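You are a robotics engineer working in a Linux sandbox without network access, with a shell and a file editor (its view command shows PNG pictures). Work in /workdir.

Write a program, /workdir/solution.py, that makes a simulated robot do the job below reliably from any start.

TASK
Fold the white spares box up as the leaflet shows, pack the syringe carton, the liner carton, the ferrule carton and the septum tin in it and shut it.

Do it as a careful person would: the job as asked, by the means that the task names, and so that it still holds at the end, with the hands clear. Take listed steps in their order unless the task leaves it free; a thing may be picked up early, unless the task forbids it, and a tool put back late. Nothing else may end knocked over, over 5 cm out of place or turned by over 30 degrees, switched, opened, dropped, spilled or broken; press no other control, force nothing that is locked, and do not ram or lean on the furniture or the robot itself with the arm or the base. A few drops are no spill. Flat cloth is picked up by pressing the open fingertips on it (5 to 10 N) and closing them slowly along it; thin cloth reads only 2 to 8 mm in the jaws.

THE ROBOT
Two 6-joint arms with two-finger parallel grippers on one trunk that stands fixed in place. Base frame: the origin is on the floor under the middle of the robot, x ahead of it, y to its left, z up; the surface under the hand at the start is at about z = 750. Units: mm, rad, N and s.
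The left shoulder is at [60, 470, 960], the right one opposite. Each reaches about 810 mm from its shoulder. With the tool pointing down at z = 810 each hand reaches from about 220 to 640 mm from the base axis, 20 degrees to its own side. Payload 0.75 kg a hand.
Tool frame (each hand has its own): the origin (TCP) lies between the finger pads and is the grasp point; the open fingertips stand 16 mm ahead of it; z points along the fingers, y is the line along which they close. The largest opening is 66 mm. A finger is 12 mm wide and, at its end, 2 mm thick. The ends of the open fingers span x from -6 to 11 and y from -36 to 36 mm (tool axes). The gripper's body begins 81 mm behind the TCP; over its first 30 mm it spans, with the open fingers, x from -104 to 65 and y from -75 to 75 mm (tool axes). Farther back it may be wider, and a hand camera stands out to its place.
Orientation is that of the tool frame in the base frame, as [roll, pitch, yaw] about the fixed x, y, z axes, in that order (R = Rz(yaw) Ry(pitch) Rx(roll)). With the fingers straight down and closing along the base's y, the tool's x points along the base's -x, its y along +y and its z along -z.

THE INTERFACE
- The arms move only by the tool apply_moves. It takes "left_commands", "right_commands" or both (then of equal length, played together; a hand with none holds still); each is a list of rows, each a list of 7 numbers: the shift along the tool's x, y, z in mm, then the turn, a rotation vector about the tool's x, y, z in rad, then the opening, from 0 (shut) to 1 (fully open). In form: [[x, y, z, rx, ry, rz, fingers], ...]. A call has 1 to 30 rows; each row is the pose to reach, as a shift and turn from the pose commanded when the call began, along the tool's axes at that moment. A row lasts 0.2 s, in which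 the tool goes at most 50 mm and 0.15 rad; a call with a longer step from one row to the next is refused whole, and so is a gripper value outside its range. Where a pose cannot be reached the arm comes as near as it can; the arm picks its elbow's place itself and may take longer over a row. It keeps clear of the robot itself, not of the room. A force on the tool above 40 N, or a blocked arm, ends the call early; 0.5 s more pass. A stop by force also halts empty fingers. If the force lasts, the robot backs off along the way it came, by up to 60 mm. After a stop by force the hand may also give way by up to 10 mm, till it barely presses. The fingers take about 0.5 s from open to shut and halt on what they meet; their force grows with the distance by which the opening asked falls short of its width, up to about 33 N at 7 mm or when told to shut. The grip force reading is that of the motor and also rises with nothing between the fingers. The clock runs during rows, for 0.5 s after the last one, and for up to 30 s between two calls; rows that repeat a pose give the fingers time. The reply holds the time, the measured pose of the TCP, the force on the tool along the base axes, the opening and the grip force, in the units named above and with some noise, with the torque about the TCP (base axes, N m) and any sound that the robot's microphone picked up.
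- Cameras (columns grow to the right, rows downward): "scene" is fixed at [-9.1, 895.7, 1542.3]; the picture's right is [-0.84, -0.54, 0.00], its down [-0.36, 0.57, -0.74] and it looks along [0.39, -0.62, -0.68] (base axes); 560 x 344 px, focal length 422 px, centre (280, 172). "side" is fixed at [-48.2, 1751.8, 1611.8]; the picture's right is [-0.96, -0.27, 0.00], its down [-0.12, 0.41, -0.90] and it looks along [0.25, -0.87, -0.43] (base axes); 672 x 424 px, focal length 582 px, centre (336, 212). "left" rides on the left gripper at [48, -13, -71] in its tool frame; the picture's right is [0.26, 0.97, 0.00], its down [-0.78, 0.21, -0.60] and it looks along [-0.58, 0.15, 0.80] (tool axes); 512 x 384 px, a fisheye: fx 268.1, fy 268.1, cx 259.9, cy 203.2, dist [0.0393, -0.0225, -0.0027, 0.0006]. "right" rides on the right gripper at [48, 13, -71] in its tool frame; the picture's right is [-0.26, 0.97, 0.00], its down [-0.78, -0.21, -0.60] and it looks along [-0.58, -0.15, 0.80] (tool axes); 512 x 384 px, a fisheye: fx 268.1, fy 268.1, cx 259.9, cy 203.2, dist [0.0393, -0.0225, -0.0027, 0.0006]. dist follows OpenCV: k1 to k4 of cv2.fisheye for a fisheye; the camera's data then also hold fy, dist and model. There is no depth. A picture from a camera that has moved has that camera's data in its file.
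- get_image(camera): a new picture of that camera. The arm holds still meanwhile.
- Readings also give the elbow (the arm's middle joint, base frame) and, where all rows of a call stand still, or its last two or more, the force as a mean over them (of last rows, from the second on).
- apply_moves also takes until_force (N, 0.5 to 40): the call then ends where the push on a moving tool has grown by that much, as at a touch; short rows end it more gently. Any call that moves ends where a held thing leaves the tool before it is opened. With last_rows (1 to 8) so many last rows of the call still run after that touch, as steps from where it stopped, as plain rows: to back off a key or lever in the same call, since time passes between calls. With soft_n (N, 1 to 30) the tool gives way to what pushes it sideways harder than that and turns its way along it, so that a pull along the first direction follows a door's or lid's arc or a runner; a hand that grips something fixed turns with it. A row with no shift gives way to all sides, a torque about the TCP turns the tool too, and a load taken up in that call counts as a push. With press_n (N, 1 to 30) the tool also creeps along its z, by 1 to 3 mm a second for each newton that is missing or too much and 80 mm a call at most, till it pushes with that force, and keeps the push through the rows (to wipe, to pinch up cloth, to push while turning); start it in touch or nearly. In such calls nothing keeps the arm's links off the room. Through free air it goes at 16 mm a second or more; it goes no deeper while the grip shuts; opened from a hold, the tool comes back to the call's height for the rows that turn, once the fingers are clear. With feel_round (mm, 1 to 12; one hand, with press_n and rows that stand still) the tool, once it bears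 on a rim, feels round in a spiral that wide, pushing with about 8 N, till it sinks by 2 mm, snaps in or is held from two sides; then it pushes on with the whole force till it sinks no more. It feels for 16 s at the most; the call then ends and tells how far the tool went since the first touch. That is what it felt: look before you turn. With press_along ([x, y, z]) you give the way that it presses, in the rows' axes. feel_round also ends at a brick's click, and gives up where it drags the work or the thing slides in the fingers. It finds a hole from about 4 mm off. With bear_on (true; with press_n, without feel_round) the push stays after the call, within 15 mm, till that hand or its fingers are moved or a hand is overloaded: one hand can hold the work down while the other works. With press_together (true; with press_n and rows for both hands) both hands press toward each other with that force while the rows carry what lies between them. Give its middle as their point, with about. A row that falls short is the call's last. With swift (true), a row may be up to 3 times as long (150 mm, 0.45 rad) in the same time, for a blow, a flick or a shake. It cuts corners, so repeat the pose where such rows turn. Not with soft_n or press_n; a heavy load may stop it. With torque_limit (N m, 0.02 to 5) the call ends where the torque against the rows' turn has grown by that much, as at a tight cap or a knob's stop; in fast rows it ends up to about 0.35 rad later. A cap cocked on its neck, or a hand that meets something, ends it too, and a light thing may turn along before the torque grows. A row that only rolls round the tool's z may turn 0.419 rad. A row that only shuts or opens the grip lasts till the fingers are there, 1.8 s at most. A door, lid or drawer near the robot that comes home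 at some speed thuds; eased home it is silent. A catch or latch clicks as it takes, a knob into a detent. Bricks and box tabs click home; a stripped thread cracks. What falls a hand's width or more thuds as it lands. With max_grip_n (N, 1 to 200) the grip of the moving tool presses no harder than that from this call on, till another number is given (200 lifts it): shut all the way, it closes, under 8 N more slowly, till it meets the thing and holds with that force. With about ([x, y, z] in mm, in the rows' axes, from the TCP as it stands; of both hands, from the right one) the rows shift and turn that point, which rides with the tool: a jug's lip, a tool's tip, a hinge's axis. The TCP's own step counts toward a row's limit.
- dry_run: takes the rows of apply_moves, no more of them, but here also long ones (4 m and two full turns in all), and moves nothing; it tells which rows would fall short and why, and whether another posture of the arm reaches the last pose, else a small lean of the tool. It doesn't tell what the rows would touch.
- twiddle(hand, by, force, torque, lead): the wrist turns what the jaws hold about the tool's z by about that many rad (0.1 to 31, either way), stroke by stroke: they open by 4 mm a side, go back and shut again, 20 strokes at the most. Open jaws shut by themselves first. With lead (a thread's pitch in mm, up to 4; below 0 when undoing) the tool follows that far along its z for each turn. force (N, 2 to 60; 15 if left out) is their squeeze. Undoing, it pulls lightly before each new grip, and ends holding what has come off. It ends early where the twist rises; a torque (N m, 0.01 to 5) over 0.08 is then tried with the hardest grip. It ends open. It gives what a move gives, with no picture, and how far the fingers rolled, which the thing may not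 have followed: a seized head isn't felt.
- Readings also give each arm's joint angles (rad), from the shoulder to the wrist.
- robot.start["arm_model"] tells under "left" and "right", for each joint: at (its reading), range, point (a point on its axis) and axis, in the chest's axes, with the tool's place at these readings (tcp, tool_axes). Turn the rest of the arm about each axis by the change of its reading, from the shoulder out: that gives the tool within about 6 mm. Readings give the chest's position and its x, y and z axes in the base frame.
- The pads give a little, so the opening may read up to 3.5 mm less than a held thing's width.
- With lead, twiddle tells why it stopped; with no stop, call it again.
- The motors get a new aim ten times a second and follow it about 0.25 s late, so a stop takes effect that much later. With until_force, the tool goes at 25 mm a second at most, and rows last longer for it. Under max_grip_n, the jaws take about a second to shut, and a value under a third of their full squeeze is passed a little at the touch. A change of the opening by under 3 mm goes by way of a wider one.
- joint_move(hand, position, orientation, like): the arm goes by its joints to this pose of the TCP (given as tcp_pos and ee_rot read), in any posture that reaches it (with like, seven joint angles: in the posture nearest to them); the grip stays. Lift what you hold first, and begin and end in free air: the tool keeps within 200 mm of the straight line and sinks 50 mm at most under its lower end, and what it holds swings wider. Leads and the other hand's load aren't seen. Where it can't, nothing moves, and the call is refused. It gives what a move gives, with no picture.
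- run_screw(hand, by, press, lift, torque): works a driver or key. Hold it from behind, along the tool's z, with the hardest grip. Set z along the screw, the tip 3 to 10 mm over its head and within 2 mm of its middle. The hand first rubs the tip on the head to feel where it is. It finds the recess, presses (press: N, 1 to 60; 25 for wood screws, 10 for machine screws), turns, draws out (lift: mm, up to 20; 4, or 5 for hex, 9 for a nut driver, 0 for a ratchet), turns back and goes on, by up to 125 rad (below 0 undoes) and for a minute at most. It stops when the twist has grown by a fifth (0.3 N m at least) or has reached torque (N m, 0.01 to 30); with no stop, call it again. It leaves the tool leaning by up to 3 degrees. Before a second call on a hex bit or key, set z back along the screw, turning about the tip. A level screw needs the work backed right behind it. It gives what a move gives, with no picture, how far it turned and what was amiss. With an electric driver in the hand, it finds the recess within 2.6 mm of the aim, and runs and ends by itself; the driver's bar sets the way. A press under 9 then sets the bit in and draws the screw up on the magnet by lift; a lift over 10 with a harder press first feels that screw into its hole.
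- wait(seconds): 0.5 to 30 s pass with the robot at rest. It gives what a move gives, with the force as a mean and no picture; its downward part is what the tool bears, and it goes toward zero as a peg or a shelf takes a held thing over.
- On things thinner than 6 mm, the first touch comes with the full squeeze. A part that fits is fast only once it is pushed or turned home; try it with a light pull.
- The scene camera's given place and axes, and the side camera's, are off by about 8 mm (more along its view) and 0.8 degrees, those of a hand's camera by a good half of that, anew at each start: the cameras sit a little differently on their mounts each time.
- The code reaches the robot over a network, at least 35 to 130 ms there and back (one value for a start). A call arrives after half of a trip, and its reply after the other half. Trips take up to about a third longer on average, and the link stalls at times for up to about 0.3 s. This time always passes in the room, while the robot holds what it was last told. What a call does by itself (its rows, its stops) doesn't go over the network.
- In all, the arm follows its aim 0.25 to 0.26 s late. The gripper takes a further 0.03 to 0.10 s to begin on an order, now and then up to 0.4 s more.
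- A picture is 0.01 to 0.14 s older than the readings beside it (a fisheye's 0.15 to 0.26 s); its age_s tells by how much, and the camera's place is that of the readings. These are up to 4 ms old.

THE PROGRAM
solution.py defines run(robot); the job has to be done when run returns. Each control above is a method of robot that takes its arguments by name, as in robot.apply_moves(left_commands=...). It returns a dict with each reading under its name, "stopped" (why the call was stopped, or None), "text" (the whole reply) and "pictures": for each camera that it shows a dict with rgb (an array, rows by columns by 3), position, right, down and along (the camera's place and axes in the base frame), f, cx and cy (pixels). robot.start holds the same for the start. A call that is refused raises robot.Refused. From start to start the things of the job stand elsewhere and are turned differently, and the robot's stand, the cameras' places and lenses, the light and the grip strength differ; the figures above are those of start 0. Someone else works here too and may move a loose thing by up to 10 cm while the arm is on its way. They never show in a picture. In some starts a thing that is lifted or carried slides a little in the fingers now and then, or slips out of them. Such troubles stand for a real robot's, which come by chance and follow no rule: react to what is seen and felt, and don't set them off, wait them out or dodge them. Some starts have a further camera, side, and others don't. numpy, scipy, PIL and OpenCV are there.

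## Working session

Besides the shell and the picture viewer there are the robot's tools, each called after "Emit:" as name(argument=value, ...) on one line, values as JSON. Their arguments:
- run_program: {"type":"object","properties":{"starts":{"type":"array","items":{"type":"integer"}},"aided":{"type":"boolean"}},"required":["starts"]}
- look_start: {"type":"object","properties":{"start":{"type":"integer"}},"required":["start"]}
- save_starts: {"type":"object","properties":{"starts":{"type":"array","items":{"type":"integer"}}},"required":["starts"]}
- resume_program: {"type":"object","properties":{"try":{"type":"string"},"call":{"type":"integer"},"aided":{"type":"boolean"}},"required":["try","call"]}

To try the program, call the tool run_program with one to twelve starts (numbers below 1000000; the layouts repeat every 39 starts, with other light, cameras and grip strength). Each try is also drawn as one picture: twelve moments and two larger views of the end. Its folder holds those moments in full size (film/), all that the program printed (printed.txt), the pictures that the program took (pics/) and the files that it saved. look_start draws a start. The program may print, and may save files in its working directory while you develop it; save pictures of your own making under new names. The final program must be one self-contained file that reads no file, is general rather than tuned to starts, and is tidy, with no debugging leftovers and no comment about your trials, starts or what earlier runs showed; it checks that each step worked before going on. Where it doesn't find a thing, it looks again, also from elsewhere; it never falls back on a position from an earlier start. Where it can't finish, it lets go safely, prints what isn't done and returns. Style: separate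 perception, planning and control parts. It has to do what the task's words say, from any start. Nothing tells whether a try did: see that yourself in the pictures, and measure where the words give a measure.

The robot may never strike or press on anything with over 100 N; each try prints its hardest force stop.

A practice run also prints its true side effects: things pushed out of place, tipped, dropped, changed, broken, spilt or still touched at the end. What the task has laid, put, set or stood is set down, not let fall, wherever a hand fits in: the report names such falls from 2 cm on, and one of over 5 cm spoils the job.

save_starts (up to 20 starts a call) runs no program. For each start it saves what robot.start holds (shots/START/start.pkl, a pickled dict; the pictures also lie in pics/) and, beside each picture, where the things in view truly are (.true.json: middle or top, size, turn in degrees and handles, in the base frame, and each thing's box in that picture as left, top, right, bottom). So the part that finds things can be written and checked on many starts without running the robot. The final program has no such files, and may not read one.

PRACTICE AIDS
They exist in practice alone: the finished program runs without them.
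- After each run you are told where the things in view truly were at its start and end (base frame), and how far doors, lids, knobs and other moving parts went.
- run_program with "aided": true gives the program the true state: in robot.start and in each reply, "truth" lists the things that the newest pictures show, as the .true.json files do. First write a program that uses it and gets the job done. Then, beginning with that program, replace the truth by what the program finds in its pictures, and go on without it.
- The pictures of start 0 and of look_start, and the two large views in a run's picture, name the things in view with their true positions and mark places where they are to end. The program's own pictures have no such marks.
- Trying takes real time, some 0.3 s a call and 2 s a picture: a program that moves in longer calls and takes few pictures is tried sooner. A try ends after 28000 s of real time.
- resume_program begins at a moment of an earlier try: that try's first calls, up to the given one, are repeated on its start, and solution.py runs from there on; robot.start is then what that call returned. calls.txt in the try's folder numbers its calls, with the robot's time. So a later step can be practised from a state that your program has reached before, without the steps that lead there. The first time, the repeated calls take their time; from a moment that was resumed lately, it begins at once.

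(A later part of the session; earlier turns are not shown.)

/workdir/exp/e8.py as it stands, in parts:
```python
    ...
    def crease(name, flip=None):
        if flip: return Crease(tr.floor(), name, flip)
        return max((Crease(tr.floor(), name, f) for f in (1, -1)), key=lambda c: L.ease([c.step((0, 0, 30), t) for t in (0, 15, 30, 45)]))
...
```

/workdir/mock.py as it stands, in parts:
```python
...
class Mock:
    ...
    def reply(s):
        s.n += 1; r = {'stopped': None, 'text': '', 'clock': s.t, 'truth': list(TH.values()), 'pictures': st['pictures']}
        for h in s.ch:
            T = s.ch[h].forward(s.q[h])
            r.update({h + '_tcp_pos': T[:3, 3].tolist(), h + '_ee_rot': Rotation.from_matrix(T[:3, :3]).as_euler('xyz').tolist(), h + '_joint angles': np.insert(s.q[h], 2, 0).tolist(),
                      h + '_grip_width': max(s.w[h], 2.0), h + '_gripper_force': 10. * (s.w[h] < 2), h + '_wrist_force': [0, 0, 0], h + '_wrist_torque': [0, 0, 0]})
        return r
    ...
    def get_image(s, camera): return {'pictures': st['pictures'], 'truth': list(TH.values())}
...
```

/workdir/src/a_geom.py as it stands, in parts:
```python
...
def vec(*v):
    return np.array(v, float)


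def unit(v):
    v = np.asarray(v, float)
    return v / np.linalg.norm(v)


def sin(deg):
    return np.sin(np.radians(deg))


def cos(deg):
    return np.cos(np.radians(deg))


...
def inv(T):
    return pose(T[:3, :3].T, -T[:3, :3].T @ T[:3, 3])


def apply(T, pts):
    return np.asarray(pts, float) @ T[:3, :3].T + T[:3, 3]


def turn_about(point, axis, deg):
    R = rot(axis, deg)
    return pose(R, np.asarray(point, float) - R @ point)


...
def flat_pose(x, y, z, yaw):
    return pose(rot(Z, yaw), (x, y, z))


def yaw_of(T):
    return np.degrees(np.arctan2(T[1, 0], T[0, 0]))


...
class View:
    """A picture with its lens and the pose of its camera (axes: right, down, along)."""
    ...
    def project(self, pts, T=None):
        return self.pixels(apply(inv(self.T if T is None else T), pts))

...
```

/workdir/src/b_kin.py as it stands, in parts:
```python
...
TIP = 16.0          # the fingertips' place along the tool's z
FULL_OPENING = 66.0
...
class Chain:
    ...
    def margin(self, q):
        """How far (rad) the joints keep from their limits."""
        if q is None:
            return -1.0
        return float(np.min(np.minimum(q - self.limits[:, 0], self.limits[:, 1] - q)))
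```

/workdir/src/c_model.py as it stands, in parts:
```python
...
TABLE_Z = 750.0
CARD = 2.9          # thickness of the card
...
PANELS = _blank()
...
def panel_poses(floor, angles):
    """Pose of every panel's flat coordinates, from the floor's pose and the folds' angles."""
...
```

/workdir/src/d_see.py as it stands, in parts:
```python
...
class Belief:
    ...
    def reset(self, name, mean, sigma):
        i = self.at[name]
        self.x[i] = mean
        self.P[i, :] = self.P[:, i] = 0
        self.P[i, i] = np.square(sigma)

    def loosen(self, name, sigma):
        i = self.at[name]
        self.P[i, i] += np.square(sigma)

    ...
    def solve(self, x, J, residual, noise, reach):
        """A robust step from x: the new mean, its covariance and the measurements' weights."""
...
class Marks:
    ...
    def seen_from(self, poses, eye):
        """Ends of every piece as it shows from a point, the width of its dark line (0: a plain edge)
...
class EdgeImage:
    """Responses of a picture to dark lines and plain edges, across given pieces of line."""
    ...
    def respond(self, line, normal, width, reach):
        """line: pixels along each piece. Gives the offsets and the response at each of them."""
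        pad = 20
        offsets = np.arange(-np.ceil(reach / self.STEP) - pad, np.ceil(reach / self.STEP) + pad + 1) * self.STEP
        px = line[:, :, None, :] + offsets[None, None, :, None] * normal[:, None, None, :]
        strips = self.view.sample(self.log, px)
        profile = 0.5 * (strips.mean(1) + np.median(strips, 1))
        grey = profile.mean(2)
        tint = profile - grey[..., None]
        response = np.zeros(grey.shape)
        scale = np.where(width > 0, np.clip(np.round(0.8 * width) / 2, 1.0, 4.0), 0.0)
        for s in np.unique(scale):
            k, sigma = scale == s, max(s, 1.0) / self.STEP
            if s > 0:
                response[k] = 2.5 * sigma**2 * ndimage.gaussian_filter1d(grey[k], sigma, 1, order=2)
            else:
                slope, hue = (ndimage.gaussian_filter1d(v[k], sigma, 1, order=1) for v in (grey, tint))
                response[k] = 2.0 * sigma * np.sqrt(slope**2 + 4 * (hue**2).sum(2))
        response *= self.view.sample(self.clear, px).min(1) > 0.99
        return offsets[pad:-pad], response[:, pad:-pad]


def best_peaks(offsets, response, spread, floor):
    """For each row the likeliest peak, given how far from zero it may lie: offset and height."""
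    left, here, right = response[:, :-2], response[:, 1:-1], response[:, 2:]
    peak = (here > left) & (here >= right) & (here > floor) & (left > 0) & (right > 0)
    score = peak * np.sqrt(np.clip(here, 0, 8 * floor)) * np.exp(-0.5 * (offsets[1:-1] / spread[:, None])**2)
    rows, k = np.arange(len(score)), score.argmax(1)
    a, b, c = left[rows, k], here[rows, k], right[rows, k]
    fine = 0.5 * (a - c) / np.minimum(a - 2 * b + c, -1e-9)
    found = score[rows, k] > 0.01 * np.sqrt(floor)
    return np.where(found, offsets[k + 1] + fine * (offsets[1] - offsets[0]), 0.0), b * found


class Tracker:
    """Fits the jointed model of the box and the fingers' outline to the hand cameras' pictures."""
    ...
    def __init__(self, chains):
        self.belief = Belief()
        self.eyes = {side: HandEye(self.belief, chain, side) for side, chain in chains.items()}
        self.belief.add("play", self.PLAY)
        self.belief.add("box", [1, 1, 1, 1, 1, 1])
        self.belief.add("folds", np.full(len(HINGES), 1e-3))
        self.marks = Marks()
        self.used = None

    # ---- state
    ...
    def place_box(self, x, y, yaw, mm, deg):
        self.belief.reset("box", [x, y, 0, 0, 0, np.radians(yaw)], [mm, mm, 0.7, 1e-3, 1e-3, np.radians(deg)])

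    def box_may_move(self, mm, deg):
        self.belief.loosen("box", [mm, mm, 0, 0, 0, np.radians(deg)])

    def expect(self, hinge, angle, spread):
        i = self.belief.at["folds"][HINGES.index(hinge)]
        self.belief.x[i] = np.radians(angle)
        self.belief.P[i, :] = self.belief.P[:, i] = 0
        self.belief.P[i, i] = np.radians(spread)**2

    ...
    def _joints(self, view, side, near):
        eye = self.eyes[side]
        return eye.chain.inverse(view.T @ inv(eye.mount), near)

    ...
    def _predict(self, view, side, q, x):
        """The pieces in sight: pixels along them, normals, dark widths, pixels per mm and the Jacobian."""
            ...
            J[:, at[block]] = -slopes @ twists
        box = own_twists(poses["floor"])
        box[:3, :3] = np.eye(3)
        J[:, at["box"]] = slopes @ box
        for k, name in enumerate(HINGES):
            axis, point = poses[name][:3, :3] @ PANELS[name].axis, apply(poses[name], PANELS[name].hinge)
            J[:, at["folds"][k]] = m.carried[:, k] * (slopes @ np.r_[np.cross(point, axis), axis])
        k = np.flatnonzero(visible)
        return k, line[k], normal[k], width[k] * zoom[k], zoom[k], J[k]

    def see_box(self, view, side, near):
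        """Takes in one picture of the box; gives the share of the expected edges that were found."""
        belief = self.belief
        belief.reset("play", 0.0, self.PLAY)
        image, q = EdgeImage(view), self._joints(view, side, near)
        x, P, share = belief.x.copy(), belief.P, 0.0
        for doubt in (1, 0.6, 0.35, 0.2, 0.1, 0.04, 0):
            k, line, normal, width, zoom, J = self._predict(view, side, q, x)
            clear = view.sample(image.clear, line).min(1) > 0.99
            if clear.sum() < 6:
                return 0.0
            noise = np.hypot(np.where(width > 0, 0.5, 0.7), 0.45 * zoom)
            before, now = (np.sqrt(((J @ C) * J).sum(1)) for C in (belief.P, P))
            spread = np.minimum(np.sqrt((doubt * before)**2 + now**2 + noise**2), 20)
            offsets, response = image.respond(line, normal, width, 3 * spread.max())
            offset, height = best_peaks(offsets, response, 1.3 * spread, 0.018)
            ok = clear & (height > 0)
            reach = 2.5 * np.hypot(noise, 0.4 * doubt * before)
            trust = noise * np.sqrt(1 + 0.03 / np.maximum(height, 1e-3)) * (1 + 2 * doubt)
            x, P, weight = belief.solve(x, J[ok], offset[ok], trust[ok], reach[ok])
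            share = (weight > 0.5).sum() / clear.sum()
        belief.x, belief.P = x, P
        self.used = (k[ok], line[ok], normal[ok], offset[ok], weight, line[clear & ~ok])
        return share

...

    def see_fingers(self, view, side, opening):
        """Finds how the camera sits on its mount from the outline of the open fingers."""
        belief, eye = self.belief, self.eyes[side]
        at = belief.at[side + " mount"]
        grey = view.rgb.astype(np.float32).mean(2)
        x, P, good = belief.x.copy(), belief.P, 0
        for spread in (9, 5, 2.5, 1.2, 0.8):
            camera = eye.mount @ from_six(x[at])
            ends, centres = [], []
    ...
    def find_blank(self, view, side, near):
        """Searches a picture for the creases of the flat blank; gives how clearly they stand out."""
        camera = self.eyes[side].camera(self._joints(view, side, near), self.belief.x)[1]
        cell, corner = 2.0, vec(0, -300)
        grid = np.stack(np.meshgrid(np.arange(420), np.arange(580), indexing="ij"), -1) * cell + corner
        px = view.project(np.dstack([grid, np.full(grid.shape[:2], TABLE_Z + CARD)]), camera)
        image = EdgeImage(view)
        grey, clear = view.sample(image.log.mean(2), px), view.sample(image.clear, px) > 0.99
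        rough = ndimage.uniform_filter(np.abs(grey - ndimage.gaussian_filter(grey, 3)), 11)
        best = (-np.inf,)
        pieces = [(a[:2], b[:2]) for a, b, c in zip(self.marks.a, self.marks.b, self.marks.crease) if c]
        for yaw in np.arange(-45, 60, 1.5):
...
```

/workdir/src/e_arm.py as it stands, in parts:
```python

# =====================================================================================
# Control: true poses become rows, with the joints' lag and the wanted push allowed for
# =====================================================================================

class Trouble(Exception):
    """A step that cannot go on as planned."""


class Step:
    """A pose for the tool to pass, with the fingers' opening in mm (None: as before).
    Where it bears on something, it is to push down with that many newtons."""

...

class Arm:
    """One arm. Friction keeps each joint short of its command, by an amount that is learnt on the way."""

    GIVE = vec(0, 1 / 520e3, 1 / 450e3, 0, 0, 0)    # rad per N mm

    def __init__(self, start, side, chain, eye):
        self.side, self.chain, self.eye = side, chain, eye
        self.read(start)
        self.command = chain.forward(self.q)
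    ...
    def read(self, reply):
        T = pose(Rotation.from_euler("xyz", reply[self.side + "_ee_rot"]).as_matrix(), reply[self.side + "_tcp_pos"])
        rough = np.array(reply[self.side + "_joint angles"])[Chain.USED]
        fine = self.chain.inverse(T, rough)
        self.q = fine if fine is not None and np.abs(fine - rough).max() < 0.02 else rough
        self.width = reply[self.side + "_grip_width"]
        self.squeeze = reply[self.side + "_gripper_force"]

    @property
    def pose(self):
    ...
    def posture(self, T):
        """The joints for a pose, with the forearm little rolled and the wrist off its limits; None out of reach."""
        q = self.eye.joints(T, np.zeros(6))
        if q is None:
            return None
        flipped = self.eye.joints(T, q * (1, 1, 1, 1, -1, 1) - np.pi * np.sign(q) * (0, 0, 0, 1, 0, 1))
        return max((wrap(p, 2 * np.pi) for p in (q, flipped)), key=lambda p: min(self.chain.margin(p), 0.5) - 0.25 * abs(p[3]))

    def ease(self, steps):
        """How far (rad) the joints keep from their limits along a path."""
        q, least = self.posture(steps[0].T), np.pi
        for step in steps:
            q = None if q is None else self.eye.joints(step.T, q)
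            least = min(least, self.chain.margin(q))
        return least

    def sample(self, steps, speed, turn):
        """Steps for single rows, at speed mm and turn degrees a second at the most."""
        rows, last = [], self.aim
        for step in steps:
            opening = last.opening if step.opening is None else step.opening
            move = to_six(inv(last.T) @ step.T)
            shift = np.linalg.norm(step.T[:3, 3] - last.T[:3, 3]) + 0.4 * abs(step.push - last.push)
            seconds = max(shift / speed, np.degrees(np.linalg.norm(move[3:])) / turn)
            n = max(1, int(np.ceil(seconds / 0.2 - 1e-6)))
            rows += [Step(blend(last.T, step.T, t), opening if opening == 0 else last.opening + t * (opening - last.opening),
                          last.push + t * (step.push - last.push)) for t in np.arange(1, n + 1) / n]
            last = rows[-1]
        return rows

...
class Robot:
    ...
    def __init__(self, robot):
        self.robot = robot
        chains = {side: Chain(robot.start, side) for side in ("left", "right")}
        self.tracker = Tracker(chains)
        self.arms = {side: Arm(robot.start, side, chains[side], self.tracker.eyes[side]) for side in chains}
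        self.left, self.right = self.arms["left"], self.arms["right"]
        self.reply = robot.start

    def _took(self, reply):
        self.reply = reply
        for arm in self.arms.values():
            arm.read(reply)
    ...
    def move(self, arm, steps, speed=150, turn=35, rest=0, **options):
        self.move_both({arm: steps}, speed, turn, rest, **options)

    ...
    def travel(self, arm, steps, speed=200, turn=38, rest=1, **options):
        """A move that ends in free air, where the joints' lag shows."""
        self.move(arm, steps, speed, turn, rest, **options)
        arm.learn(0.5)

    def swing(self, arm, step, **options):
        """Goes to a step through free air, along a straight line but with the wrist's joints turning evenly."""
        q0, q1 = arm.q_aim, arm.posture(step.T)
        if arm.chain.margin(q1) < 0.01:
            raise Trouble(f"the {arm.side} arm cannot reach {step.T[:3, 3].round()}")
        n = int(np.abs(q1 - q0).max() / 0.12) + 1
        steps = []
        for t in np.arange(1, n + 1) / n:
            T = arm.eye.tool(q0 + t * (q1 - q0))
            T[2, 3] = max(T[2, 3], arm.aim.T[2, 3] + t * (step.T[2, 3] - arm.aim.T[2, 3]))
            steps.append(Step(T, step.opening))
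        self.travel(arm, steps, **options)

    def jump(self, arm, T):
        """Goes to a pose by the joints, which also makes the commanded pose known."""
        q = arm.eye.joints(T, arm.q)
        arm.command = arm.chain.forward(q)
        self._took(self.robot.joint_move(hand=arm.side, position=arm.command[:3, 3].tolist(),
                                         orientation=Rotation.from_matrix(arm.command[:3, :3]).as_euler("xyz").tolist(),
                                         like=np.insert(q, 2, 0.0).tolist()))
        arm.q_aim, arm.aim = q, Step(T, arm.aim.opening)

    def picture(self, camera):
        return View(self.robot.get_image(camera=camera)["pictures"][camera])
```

View /workdir/v/a.png

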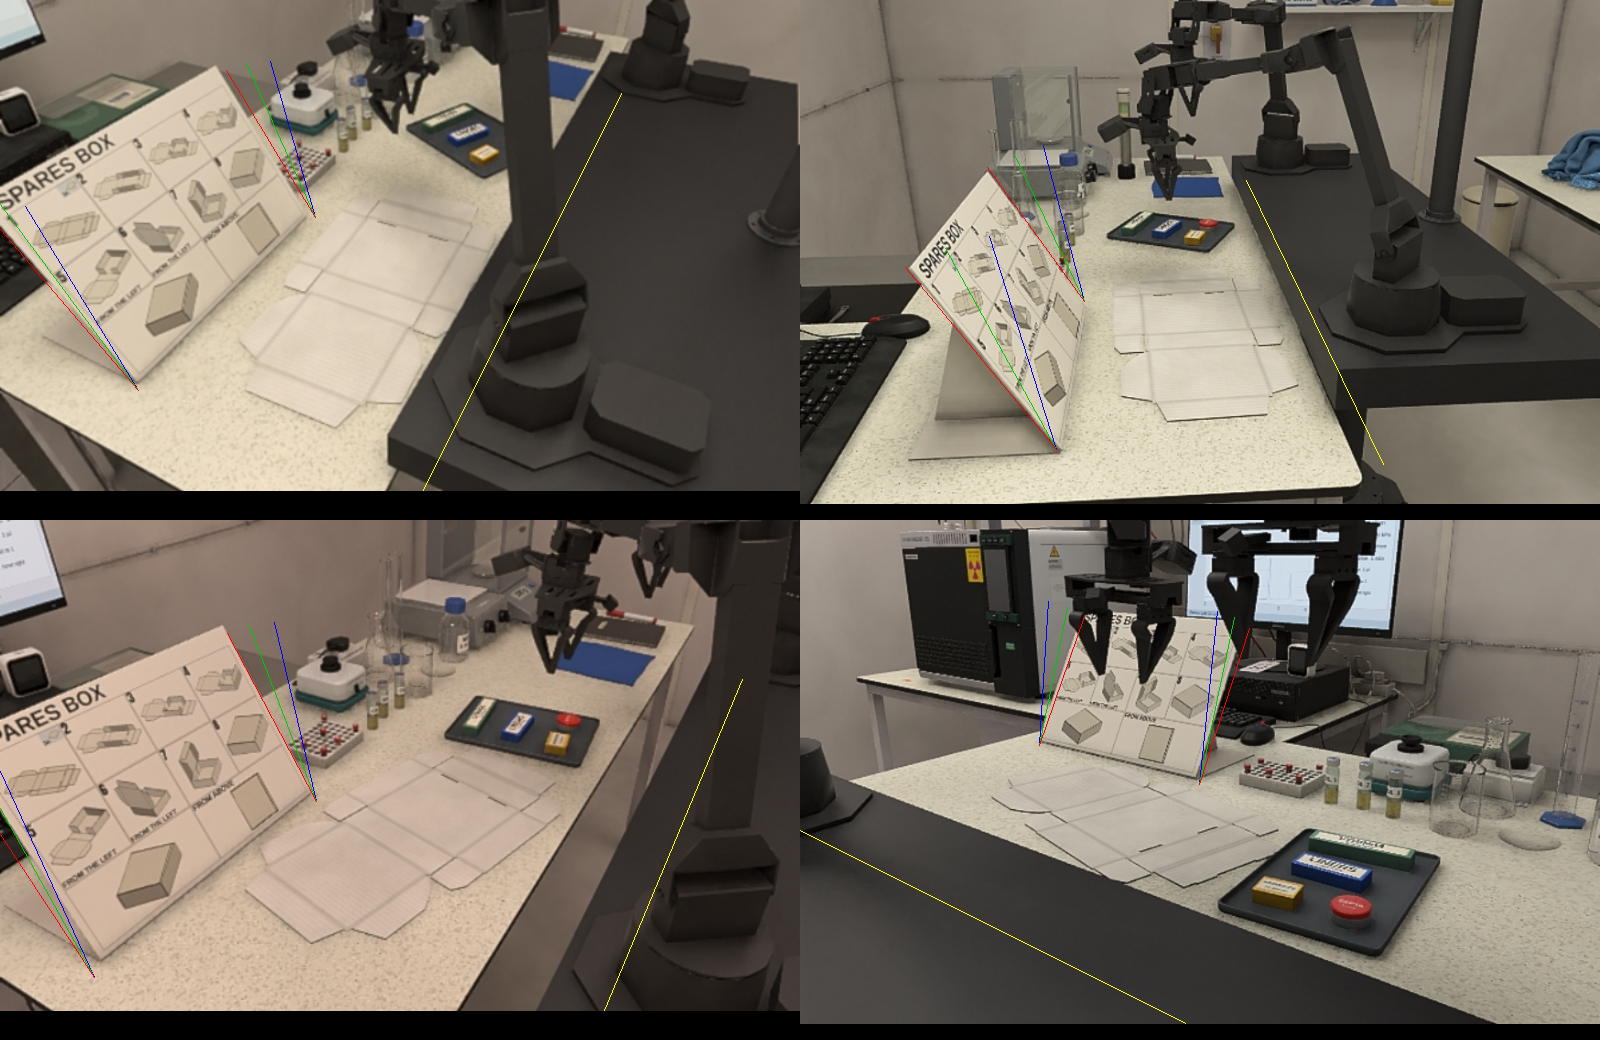

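```bash
cd /workdir; cp -r src src_old; cp exp/lib.py exp/lib_old.py; mkdir -p new; cp src/a_geom.py src/b_kin.py src/c_model.py src/d_see.py new/; python3 - <<'EOF'
s=open('new/d_see.py').read()
a=s.index("    def see_box(self"); b=s.index("    def see_fingers(self")
s=s[:a]+'''    def _fit(self, image, side, q):
        """Fits the belief to a picture; gives a score and the share of the expected edges that were found."""
        belief, view = self.belief, image.view
        x, P = belief.x.copy(), belief.P
        for doubt in (1, 0.6, 0.35, 0.2, 0.1, 0.04, 0):
            line, normal, width, zoom, J = self._predict(view, side, q, x)
            clear = view.sample(image.clear, line).min(1) > 0.99 if len(line) else np.zeros(0, bool)
            if clear.sum() < 8:
                return 0.0, 0.0
            noise = np.hypot(np.where(width > 0, 0.5, 0.7), 0.45 * zoom)
            before, now = (np.sqrt(((J @ C) * J).sum(1)) for C in (belief.P, P))
            spread = np.minimum(np.sqrt((doubt * before)**2 + now**2 + noise**2), 20)
            offsets, response = image.respond(line, normal, width, 3 * spread.max())
            offset, height = best_peaks(offsets, response, 1.3 * spread, 0.018)
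            ok = clear & (height > 0)
            reach = 2.5 * np.hypot(noise, 0.4 * doubt * before)
            trust = noise * np.sqrt(1 + 0.03 / np.maximum(height, 1e-3)) * (1 + 2 * doubt)
            x, P, weight = belief.solve(x, J[ok], offset[ok], trust[ok], reach[ok])
        belief.x, belief.P = x, P
        evidence = (weight * np.sqrt(np.minimum(height[ok] / 0.08, 1))).sum()
        return evidence - 0.4 * clear.sum(), (weight > 0.5).sum() / clear.sum()

    def _search(self, image, side, q, count=6):
        """The likeliest places (x, y, yaw) of a box that has been pushed away, with its folds as they were."""
        view, camera = image.view, self.eyes[side].camera(q, self.belief.x)[1]
        floor, angles, strength = self.floor(), self.angles(), image.by_direction()
        steps = np.arange(-130, 131, 5.0)
        shifts = np.dstack(np.meshgrid(steps, steps, indexing="ij") + (np.zeros((len(steps),) * 2),))
        turns, scores = np.arange(-30, 31, 3.0), []
        for turn in turns:
            poses = panel_poses(turn_about(floor[:3, 3], Z, turn) @ floor, angles)
            a, b, _, visible = self.marks.seen_from(poses, camera[:3, 3])
            a, b = (view.project(e[visible, None, None] + shifts, camera) for e in (a, b))
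            d, middle = b - a, np.round((a + b) / 2).astype(int)
            direction = np.round(np.arctan2(d[..., 1], d[..., 0]) / np.pi * len(strength)).astype(int) % len(strength)
            scores.append(strength[direction, middle[..., 1].clip(0, view.height - 1), middle[..., 0].clip(0, view.width - 1)].sum(0))
        scores = np.array(scores)
        peaks = np.argwhere(scores == ndimage.maximum_filter(scores, 3))
        peaks = peaks[np.argsort(-scores[tuple(peaks.T)])[:count]]
        return [(*(floor[:2, 3] + shifts[i, j, :2]), yaw_of(floor) + turns[k]) for k, i, j in peaks]

    def see_box(self, view, side, near, guesses=({},)):
        """Takes in one picture of the box, trying each guess of some folds' angles, and other places of the box
        if none fits well. Tells whether the box was found; if not, the belief stays as it was."""
        belief = self.belief
        belief.reset("play", 0.0, self.PLAY)
        image, q, before = EdgeImage(view), self._joints(view, side, near), (belief.x, belief.P)

        def attempt(guess, place=None):
            belief.x, belief.P = before[0].copy(), before[1].copy()
            for hinge, angle in guess.items():
                self.expect(hinge, angle, 5.0)
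            if place:
                self.place_box(*place, 3.0, 1.5)
            return (*self._fit(image, side, q), guess, belief.x, belief.P)

        def best_of(fits):
            return max(fits, key=lambda fit: fit[0])

        best = best_of(attempt(guess) for guess in guesses)
        if best[1] < 0.8:
            belief.x, belief.P = before[0].copy(), before[1].copy()
            for hinge, angle in guesses[0].items():
                self.expect(hinge, angle, 5.0)
            belief.x = best_of(attempt(guesses[0], place) for place in self._search(image, side, q))[3]
            place = (*self.floor()[:2, 3], yaw_of(self.floor()))
            best = best_of([best] + [attempt(guess, place) for guess in guesses])
        self.quality = best[:2]
        found = best[1] >= 0.62 and best[0] > 2
        belief.x, belief.P = best[3:] if found else before
        return found

'''+s[b:]
s=s.replace("        return k, line[k], normal[k]","        return line[k], normal[k]").replace("        self.used = None\n","        self.quality = (0.0, 0.0)\n")
s=s.replace('''        return offsets[pad:-pad], response[:, pad:-pad]
''','''        return offsets[pad:-pad], response[:, pad:-pad]

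    def by_direction(self, count=12):
        """For lines of each direction, how much more than usual the picture shows one near each pixel."""
        grey = cv2.GaussianBlur(self.log.mean(2), (0, 0), 1.2)
        gx, gy = (cv2.Sobel(grey, -1, *order) / 8 for order in ((1, 0), (0, 1)))
        maps = []
        for angle in np.arange(count) * 180 / count:
            stroke = np.zeros((15, 15), np.float32)
            cv2.line(stroke, *[(round(7 + s * cos(angle)), round(7 + s * sin(angle))) for s in (-7, 7)], 1.0)
            across, along = np.float32(cos(angle)) * gy - np.float32(sin(angle)) * gx, np.float32(cos(angle)) * gx + np.float32(sin(angle)) * gy
            line = np.abs(cv2.filter2D(across, -1, stroke / stroke.sum())) - cv2.filter2D(np.abs(along), -1, stroke / stroke.sum())
            line = cv2.GaussianBlur(cv2.dilate(np.sqrt(np.clip(line / 0.02, 0, 1)) * self.clear, np.ones((5, 5))), (0, 0), 1.5)
            maps.append((line - line[self.clear > 0].mean() - 0.1) * self.clear)
        return np.array(maps)
''')
s=s.replace('''    def box_may_move(self, mm, deg):
        self.belief.loosen("box", [mm, mm, 0, 0, 0, np.radians(deg)])
''','''    def box_may_move(self, mm, deg):
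        self.belief.loosen("box", [mm, mm, 0, 0, 0, np.radians(deg)])
        self.belief.loosen("folds", np.where(np.abs(self.belief["folds"]) > 0.1, np.radians(deg / 2), 0.0))

    def camera(self, view, side, near):
        """The true pose of the hand camera that took a picture."""
        return self.eyes[side].camera(self._joints(view, side, near), self.belief.x)[1]
''')
s=s.replace("        camera = self.eyes[side].camera(self._joints(view, side, near), self.belief.x)[1]\n        cell","        camera = self.camera(view, side, near)\n        cell")
open('new/d_see.py','w').write(s)
EOF
cat > new/e_bench.py <<'EOF'


# =====================================================================================
# Perception of the bench: its near edge, the tray and the things to pack
# =====================================================================================

TRAY_SIZE, TRAY_FLOOR = (260.0, 190.0), 4.0


class Patch:
    """An upright block on the bench: middle, turn of its long side, and length, width and height."""

    def __init__(self, middle, yaw, size, base=0.0):
        self.middle, self.yaw, self.size, self.base = vec(*middle[:2]), yaw, vec(*size), base

    @property
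    def pose(self):
        return flat_pose(*self.middle, TABLE_Z + self.base, self.yaw)

    def corners(self):
        return apply(self.pose, [(a * self.size[0] / 2, b * self.size[1] / 2, 0) for a in (-1, 1) for b in (-1, 1)])

    def beyond(self, points):
        """How far points lie beyond each of the four sides."""
        local = apply(inv(self.pose), points)[:, :2]
        return np.c_[local, -local] - np.tile(self.size[:2], 2) / 2

    def gap(self, other):
        """The distance between two outlines; below zero where they overlap."""
        return max(self.beyond(other.corners()).min(0).max(), other.beyond(self.corners()).min(0).max())

    def holds(self, other, margin=0.0):
        return self.beyond(other.corners()).max() <= -margin


class Shot:
    """A hand camera's picture with the camera's true pose."""

    def __init__(self, view, camera):
        self.view, self.camera = view, camera

    def from_above(self, image, xs, ys, height=0.0):
        """The picture as it lies on a level, one row for each x; zero where that is out of sight."""
        grid = np.dstack([*np.meshgrid(xs, ys, indexing="ij"), np.full((len(xs), len(ys)), TABLE_Z + height)])
        return self.view.sample(image.astype(np.float32), self.view.project(grid, self.camera))

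    def brightness(self):
        """Brightness as a share of the bench's."""
        grey = self.view.rgb.astype(np.float32).mean(2)
        return grey / np.percentile(grey, 85)


def find_bench_edge(shot, y):
    """The x of the bench's near edge: the last straight step from dark to bright. None if there is none."""
    xs = np.arange(110, 400, 2.0)
    level = shot.from_above(shot.brightness(), xs, y + np.arange(-220, 220, 4.0))
    step = np.where((level[8:] > 0.5) & (level[:-8] > 0), np.log((level[8:] + 0.02) / (level[:-8] + 0.02)), np.nan)
    seen = np.isfinite(step).sum(1) > 25
    rise = np.array([np.nanpercentile(row, 40) if ok else 0.0 for row, ok in zip(step, seen)])
    strong = np.flatnonzero(rise > 0.12)
    if not len(strong):
        return None
    last = strong[strong > strong[-1] - 10]
    return float(np.average(xs[last + 4], weights=rise[last]))


def find_tray(shots):
    """The dark tray, as the best fit of its outline to pictures from several places; None if none fits."""
    cell = 4.0
    xs, ys = np.arange(100, 780, cell), np.arange(-480, 400, cell)
    level = np.max([shot.from_above(shot.brightness(), xs, ys, 8.0) for shot in shots], 0)
    dark = (np.where(level < 0.45, 1.0, -1.0) * (level > 0)).astype(np.float32)
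    u, v = np.meshgrid(*[np.arange(-46, 47) * cell] * 2, indexing="ij")
    best = (-np.inf,)
    for yaw in np.arange(0, 180, 2.0):
        out = np.maximum(np.abs(u * cos(yaw) + v * sin(yaw)) - TRAY_SIZE[0] / 2, np.abs(v * cos(yaw) - u * sin(yaw)) - TRAY_SIZE[1] / 2)
        rim = (-np.sign(out) * (np.abs(out) < 16)).astype(np.float32)
        score = cv2.filter2D(dark, -1, rim / np.abs(rim).sum(), borderType=cv2.BORDER_CONSTANT)
        i, j = np.unravel_index(score.argmax(), score.shape)
        best = max(best, (float(score[i, j]), xs[i], ys[j], yaw))
    return Patch(best[1:3], best[3], (*TRAY_SIZE, 12.0)) if best[0] > 0.45 else None
EOF
cat > new/f_plan.py <<'EOF'


# =====================================================================================
# Planning: the tool's paths, and places for the box that both arms can work at
# =====================================================================================

TIP_MIDDLE = 2.6                    # the middle of the fingertips along the tool's x
INNER, MIDDLE, OUTER = -1, 0, 1     # which fingertip a point is meant for
DECK_X, DECK_Z = 192.0, 822.0       # front and top of the robot's own deck
FREE_DEPTH = 372.0                  # from the bench's near edge to the leaflet and the glassware
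SLANT = -48.0                       # the right hand's tilt at the front wall


class Step:
    """A pose for the tool to pass, with the fingers' opening in mm (None: as before).
    Where it bears on something, it is to push down with that many newtons."""

    def __init__(self, T, opening=None, push=0.0):
        self.T, self.opening, self.push = T, opening, push

    def raised(self, mm):
        return Step(pose(None, mm * Z) @ self.T, self.opening)

    def drawn_back(self, mm):
        return Step(self.T @ pose(None, -mm * Z), self.opening)


def xz(x, z):
    return vec(x, 0, z)


def tool_pose(point, along, closing, opening=0.0, finger=MIDDLE, flip=1):
    """The pose that has a fingertip at the point; the OUTER finger is the one on the closing axis' far side."""
    z = unit(along)
    y = flip * unit(np.asarray(closing, float) - z * (z @ closing))
    R = np.c_[np.cross(y, z), y, z]
    return pose(R, np.asarray(point, float) - R @ (TIP_MIDDLE, flip * finger * opening / 2, TIP))


def spring_back(held):
    """The angle at which a crease comes to rest after it was held at an angle."""
    return 0.62 * max(held - 11.0, 0.0)


class Crease:
    """Paths in the plane across a level crease: x leads out along the flat flap and z up, from the hinge's axis.
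    A tool with a positive tilt leans over the panel that the flap hangs on; lean tips it along the crease."""

    def __init__(self, floor, name, flip=1, along=0.0, lean=0.0):
        p = PANELS[name]
        across = np.cross(Z, p.outward)
        self.frame = floor @ pose(np.c_[p.outward, across, Z], p.hinge + along * across)
        self.name, self.length, self.flip, self.lean = name, p.length, flip, lean

    @staticmethod
    def on_flap(angle, r, outside=0.0):
        return xz(r * cos(angle) + outside * sin(angle), r * sin(angle) - outside * cos(angle))

    def tool(self, point, tilt, opening=0.0, finger=MIDDLE):
        along = xz(sin(tilt), -cos(tilt)) * cos(self.lean) + Y * sin(self.lean)
        return self.frame @ tool_pose(point, along, xz(cos(tilt), sin(tilt)), opening, finger, self.flip)

    def step(self, point, tilt, opening=0.0, finger=MIDDLE, push=0.0):
        return Step(self.tool(point, tilt, opening, finger), opening, push)

    def abreast(self, point, tilt, push=0.0):
        """A step with the open fingers side by side along the crease."""
        return Step(self.frame @ tool_pose(point, xz(sin(tilt), -cos(tilt)), Y, flip=self.flip), FULL_OPENING, push)

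    def fingertips(self, T, opening):
        """Where the inner and the outer fingertip of a tool's pose lie."""
        return apply(inv(self.frame) @ T, [(TIP_MIDDLE, k * self.flip * opening / 2, TIP) for k in (INNER, OUTER)])


class Grip:
    """A hold on a panel, given as the tool's pose in the blank's flat coordinates."""

    def __init__(self, floor, angles, name, held):
        self.floor, self.angles, self.name, self.held = floor, dict(angles), name, held

    @classmethod
    def at(cls, floor, angles, name, point, along, flip):
        return cls(floor, angles, name, tool_pose((*point, CARD / 2), (*along, 0), Z, flip=flip))

    @classmethod
    def taken(cls, floor, angles, name, T):
        return cls(floor, angles, name, inv(panel_poses(floor, angles)[name]) @ T)

    def step(self, angles=None, opening=0.0, push=0.0):
        return Step(panel_poses(self.floor, {**self.angles, **(angles or {})})[self.name] @ self.held, opening, push)

    def path(self, *keys, push=0.0):
        """Steps that take the folds from their angles through each set of new ones."""
        steps, last = [], self.angles
        for key in keys:
            count = int(max(abs(key[h] - last[h]) for h in key) / 9) + 1
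            steps += [self.step({**last, **{h: last[h] + t * (key[h] - last[h]) for h in key}}, 0.0, push)
                      for t in np.arange(1, count + 1) / count]
            last = {**last, **key}
        return steps


def grips_on(floor, angles, name):
    """The ways to hold an upright side, an ear, a wing or the raised lid's flap, each with its demerit."""
    panel = PANELS[name]
    s = np.sign(panel.hinge[0])
    if name.startswith("side"):
        ways = [((s * 130, 0), (-s * cos(lean), sin(lean)), abs(lean)) for lean in (0, -15, 15)]
    elif name.startswith("ear"):
        ways = [((s * 128.5, panel.hinge[1] + 39 * panel.outward[1]), (-s, 0), 0)]
    elif name.startswith("wing"):
        ways = [((s * 125.5, 256), (-s * sin(lean), -cos(lean)), abs(lean - 20)) for lean in (0, 10, 20, 30)]
    else:
        ways = [((0, 319), (sin(lean), -cos(lean)), abs(lean)) for lean in (0, -15, 15)]
    return [(Grip.at(floor, angles, name, point, along, flip), cost) for point, along, cost in ways for flip in (1, -1)]


def front_point(front, top, inner, r, outside=0.0):
    """A point of the inner wall, r from its hinge, in the plane across the front wall's crease."""
    return (Crease.on_flap(front, PANELS["front"].length) + Crease.on_flap(front + top, PANELS["top"].length)
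            + Crease.on_flap(front + top + inner, r, outside))


def hand_points(opening):
    """Points on the fingers and on the front of the gripper's body, in the tool's frame."""
    fingers = [(x, s * (opening / 2 + y), TIP - back) for s in (-1, 1)
               for x, y, back in ((TIP_MIDDLE, 1, 0), (0, 8, 20), (0, 12, 45), (0, 12, 70))]
    return np.array(fingers + [(x, y, -81) for x in (-104, -62, -20, 22, 65) for y in (-75, -38, 0, 38, 75)], float)


def box_points(poses):
    """Points all over the box, some 20 mm apart."""
    points = []
    for name, panel in PANELS.items():
        low, high = panel.outline.min(0), panel.outline.max(0)
        grid = np.meshgrid(*[np.linspace(a, b, int((b - a) / 20) + 2) for a, b in zip(low, high)], [CARD / 2])
        points.append(apply(poses[name], np.stack(grid, -1).reshape(-1, 3)))
    return np.vstack(points)


class Workplace:
    """What stands round the box, and what follows from it for paths and places."""

    def __init__(self):
        self.edge, self.tray = DECK_X, None

    @property
    def far(self):
        return self.edge + FREE_DEPTH

    def clearance(self, arm, step):
        """How far the hand keeps from the deck, its own arm's foot and the things at the back of the bench."""
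        p = apply(step.T, hand_points(step.opening or 0.0))
        deck = np.maximum(p[:, 0] - DECK_X, p[:, 2] - DECK_Z)
        foot = np.linalg.norm(p[:, :2] - arm.chain.shoulder[:2], axis=1) - 105
        back = self.far + 0.55 * (p[:, 2] - TABLE_Z) - p[:, 0]
        return min(deck.min(), foot.min(), back.min())

    def ease(self, arm, steps):
        """How comfortably an arm follows a path: up to 1, and below 0 where it cannot."""
        q, joints, wrist = arm.posture(steps[0].T), np.pi, np.pi
        for step in steps:
            q = None if q is None else arm.eye.joints(step.T, q)
            if q is None:
                return -2.0
            joints, wrist = min(joints, arm.chain.margin(q), (q[2] - 0.35) / 2), min(wrist, abs(q[4]))
        room = min(self.clearance(arm, step) for step in steps)
        return min((joints - 0.02) / 0.25, 0.3 + wrist / 0.4, room / 15, 1.0)

    def choose(self, arm, ways, path):
        """Of some ways, each with its demerit, the one whose path suits the arm best."""
        ease, way = max(((self.ease(arm, path(way)) - cost / 100, way) for way, cost in ways), key=lambda pair: pair[0])
        if ease < -0.5:
            raise Trouble(f"the {arm.side} arm has no room for the move")
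        return way

    def clear_of_tray(self, x, y, yaw, half_width, front, gap):
        """The first place from y on at which the box, reaching so far to its front, keeps a gap to the tray."""
        def footprint(y):
            return Patch(apply(flat_pose(x, y, 0, yaw), (0, (100 - front) / 2, 0)), yaw, (2 * half_width, 100 + front, 0))

        while self.tray and self.tray.gap(footprint(y)) < gap:
            y += 2.0
        return x, y, yaw

    def place_for_first_side(self, floor):
        yaw = yaw_of(floor)
        reach = box_points(panel_poses(flat_pose(0, 0, 0, yaw), {}))[:, 0].max()
        return self.clear_of_tray(min(self.edge + 190, self.far - reach - 5), max(floor[1, 3], 280), yaw, 120, 192, 10)

    def place_for_ears(self):
        return self.clear_of_tray(np.clip(self.edge + 172, 408, self.far - 138), 295, 0.0, 110, 192, 10)

    def place_for_both_hands(self, front, gap):
        """A place as near to the right arm as the tray allows."""
        return self.clear_of_tray(max(self.edge + 118, 348), 135 + front, -10.0, 93, front, gap)


def way_through_air(arm, target, obstacles):
    """Steps to a target with the joints turning evenly, lifted where the hand would come near the box or the bench."""
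    q0, q1 = arm.q_aim, arm.posture(target.T)
    if arm.chain.margin(q1) < 0.01:
        raise Trouble(f"the {arm.side} arm cannot reach {target.T[:3, 3].round()}")
    count = int(max(np.abs(q1 - q0).max() / 0.12, np.linalg.norm(target.T[:3, 3] - arm.aim.T[:3, 3]) / 18)) + 1
    poses = [arm.eye.tool(q0 + t * (q1 - q0)) for t in np.linspace(0, 1, count + 1)]
    hand, needed = hand_points(max(target.opening, arm.aim.opening)), []
    for T in poses:
        p = apply(T, hand)
        near = np.linalg.norm(p[:, None, :2] - obstacles[None, :, :2], axis=2) < 32
        below = np.where(near, obstacles[None, :, 2] + 14, TABLE_Z + 45).max(1, initial=TABLE_Z + 45)
        needed.append(T[2, 3] + (below - p[:, 2]).max())
    needed = ndimage.maximum_filter1d(needed, 3)
    heights = np.minimum(np.maximum.accumulate(needed), np.maximum.accumulate(needed[::-1])[::-1])
    return [Step(T, arm.aim.opening if k == 0 else target.opening).raised(max(h - T[2, 3], 0.0))
            for k, (T, h) in enumerate(zip(poses, heights))] + [target]
EOF
python3 - <<'EOF'
s=open('/workdir/src/e_arm.py').read()
a=s.index("class Trouble"); b=s.index("class Arm:")
s=s[:a]+s[b:]
a=s.index("    def ease(self"); b=s.index("    def sample(self")
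s=s[:a]+s[b:]
a=s.index("    def swing(self"); b=s.index("    def jump(self")
s=s[:a]+'''    def go(self, arm, step):
        """Goes to a step through free air, over the box."""
        self.travel(arm, way_through_air(arm, step, box_points(self.tracker.poses())), speed=220, turn=40)

    def press(self, arm, step, force, push):
        """Pushes down on something, harder until the force is felt. step gives the step for a push."""
        self.move(arm, [step(push)], speed=25, rest=1)
        for _ in range(4):
            if arm.force[2] > force - 2:
                break
            push += min(force - arm.force[2], 8)
            self.move(arm, [step(push)], speed=25, rest=1)
        return push

    def open(self, arm, opening, rest=2):
        """Moves the fingers alone."""
        self.move(arm, [Step(arm.aim.T, opening, arm.aim.push)], rest=rest)

    def wait(self, seconds):
        self._took(self.robot.wait(seconds=seconds))

'''+s[b:]
s=s.replace('''        self.squeeze = reply[self.side + "_gripper_force"]
''','''        self.squeeze = reply[self.side + "_gripper_force"]
        self.force, self.torque = (np.array(reply[self.side + key]) for key in ("_wrist_force", "_wrist_torque"))
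''').replace('''        self.reply = robot.start

    def _took(self, reply):
        self.reply = reply
''','''        self.reply, self.clicks = robot.start, 0

    def _took(self, reply):
        self.reply = reply
        self.clicks += sum(line.count("click") for line in reply["text"].split("\\n") if line.startswith("heard"))
''')
s=s.replace('''    def picture(self, camera):
        return View(self.robot.get_image(camera=camera)["pictures"][camera])
''','''    def picture(self, arm):
        return View(self.robot.get_image(camera=arm.side)["pictures"][arm.side])

    def shot(self, arm):
        view = self.picture(arm)
        return Shot(view, self.tracker.camera(view, arm.side, arm.q))
''')
open('/workdir/new/g_arm.py','w').write(s)
s=open('/workdir/new/a_geom.py').read()
s=s.replace('''# =====================================================================================
# Geometry''','''
class Trouble(Exception):
    """A step that cannot go on as planned."""


# =====================================================================================
# Geometry''',1)
open('/workdir/new/a_geom.py','w').write(s)
EOF
python3 - <<'EOF'
import pickle
L=pickle.load(open('/workdir/runs/057_start0/log.pkl','rb'))
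for k,a,r in L:
    if 'click' in r.get('text',''): print([l for l in r['text'].split('\n') if 'click' in l], [k for k in r if 'hear' in k or 'sound' in k])
print(L[3][2]['text'][:900])
EOF
grep -h "out of reach\|robot's body" runs/*/more.txt | cut -c1-300 | head -5
```

```text
['heard: click, click'] ['heard']
clock: 795.9
left_tcp_pos: [431.0, 169.8, 779.3]
left_ee_rot: [-3.128, -0.37, -3.079]
left_wrist_force: [4.6, -0.2, 4.9]
left_mean force: [4.14, -0.65, 3.81]
left_wrist_torque: [0.2, 0.38, -0.14]
left_grip_width: 9.7
left_gripper_force: 14.8
left_joint angles: [0.585, 0.867, 0.0, 1.201, 0.236, 1.372, 0.567]
left_elbow: [283.7, 319.5, 1108.6]
right_tcp_pos: [323.5, 178.1, 811.9]
right_ee_rot: [2.3, 0.019, -3.093]
right_wrist_force: [-2.2, -8.3, 31.5]
right_mean force: [-1.72, -9.5, 31.12]
right_wrist_torque: [-0.31, -0.13, 0.13]
right_grip_width: 0.1
right_gripper_force: 24.5
right_joint angles: [1.077, 1.044, 0.0, 0.918, 0.792, 0.555, 0.464]
right_elbow: [195.2, -213.6, 1057.1]
left joints allow a turn about the tool's z of: [3.491, -2.443]
chest position: [-0.3, -0.5, 959.9]
chest axes: [[1.0, 0.0, 0.0004], [0.0, 1.0, 0.0003], [-0.0004, -0.0003, 1.0]]
stops so far: 1, the hardest at 40 
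TROUBLE left hand out of reach, approached as far as the arm can: row 11 (row 11: the arm would meet the robot's body; short by 13.0 mm and 0.122 rad)
TROUBLE left hand out of reach, approached as far as the arm can: row 11 (row 11: the arm would meet the robot's body; short by 4.0 mm and 0.035 rad)
slit side_l see0.94 TR left hand out of reach, approached as far as the arm can: row 3 (row 3
slit side_l ('more', 1.0) see0.95 TR left hand out of reach, approached as far as the arm can: row 3 (row 3
side_r 0 see1.00 N24 F23 m0.3 t-2.5 s1.4[1d w59.8 g10 i-5 F23] b1.2[1d w59.8 g10 i-5 F24] R[0d w54.1 g0 i-5 F10] TR left hand out of reach, approached as far as the arm can: row 3 (row 3
```

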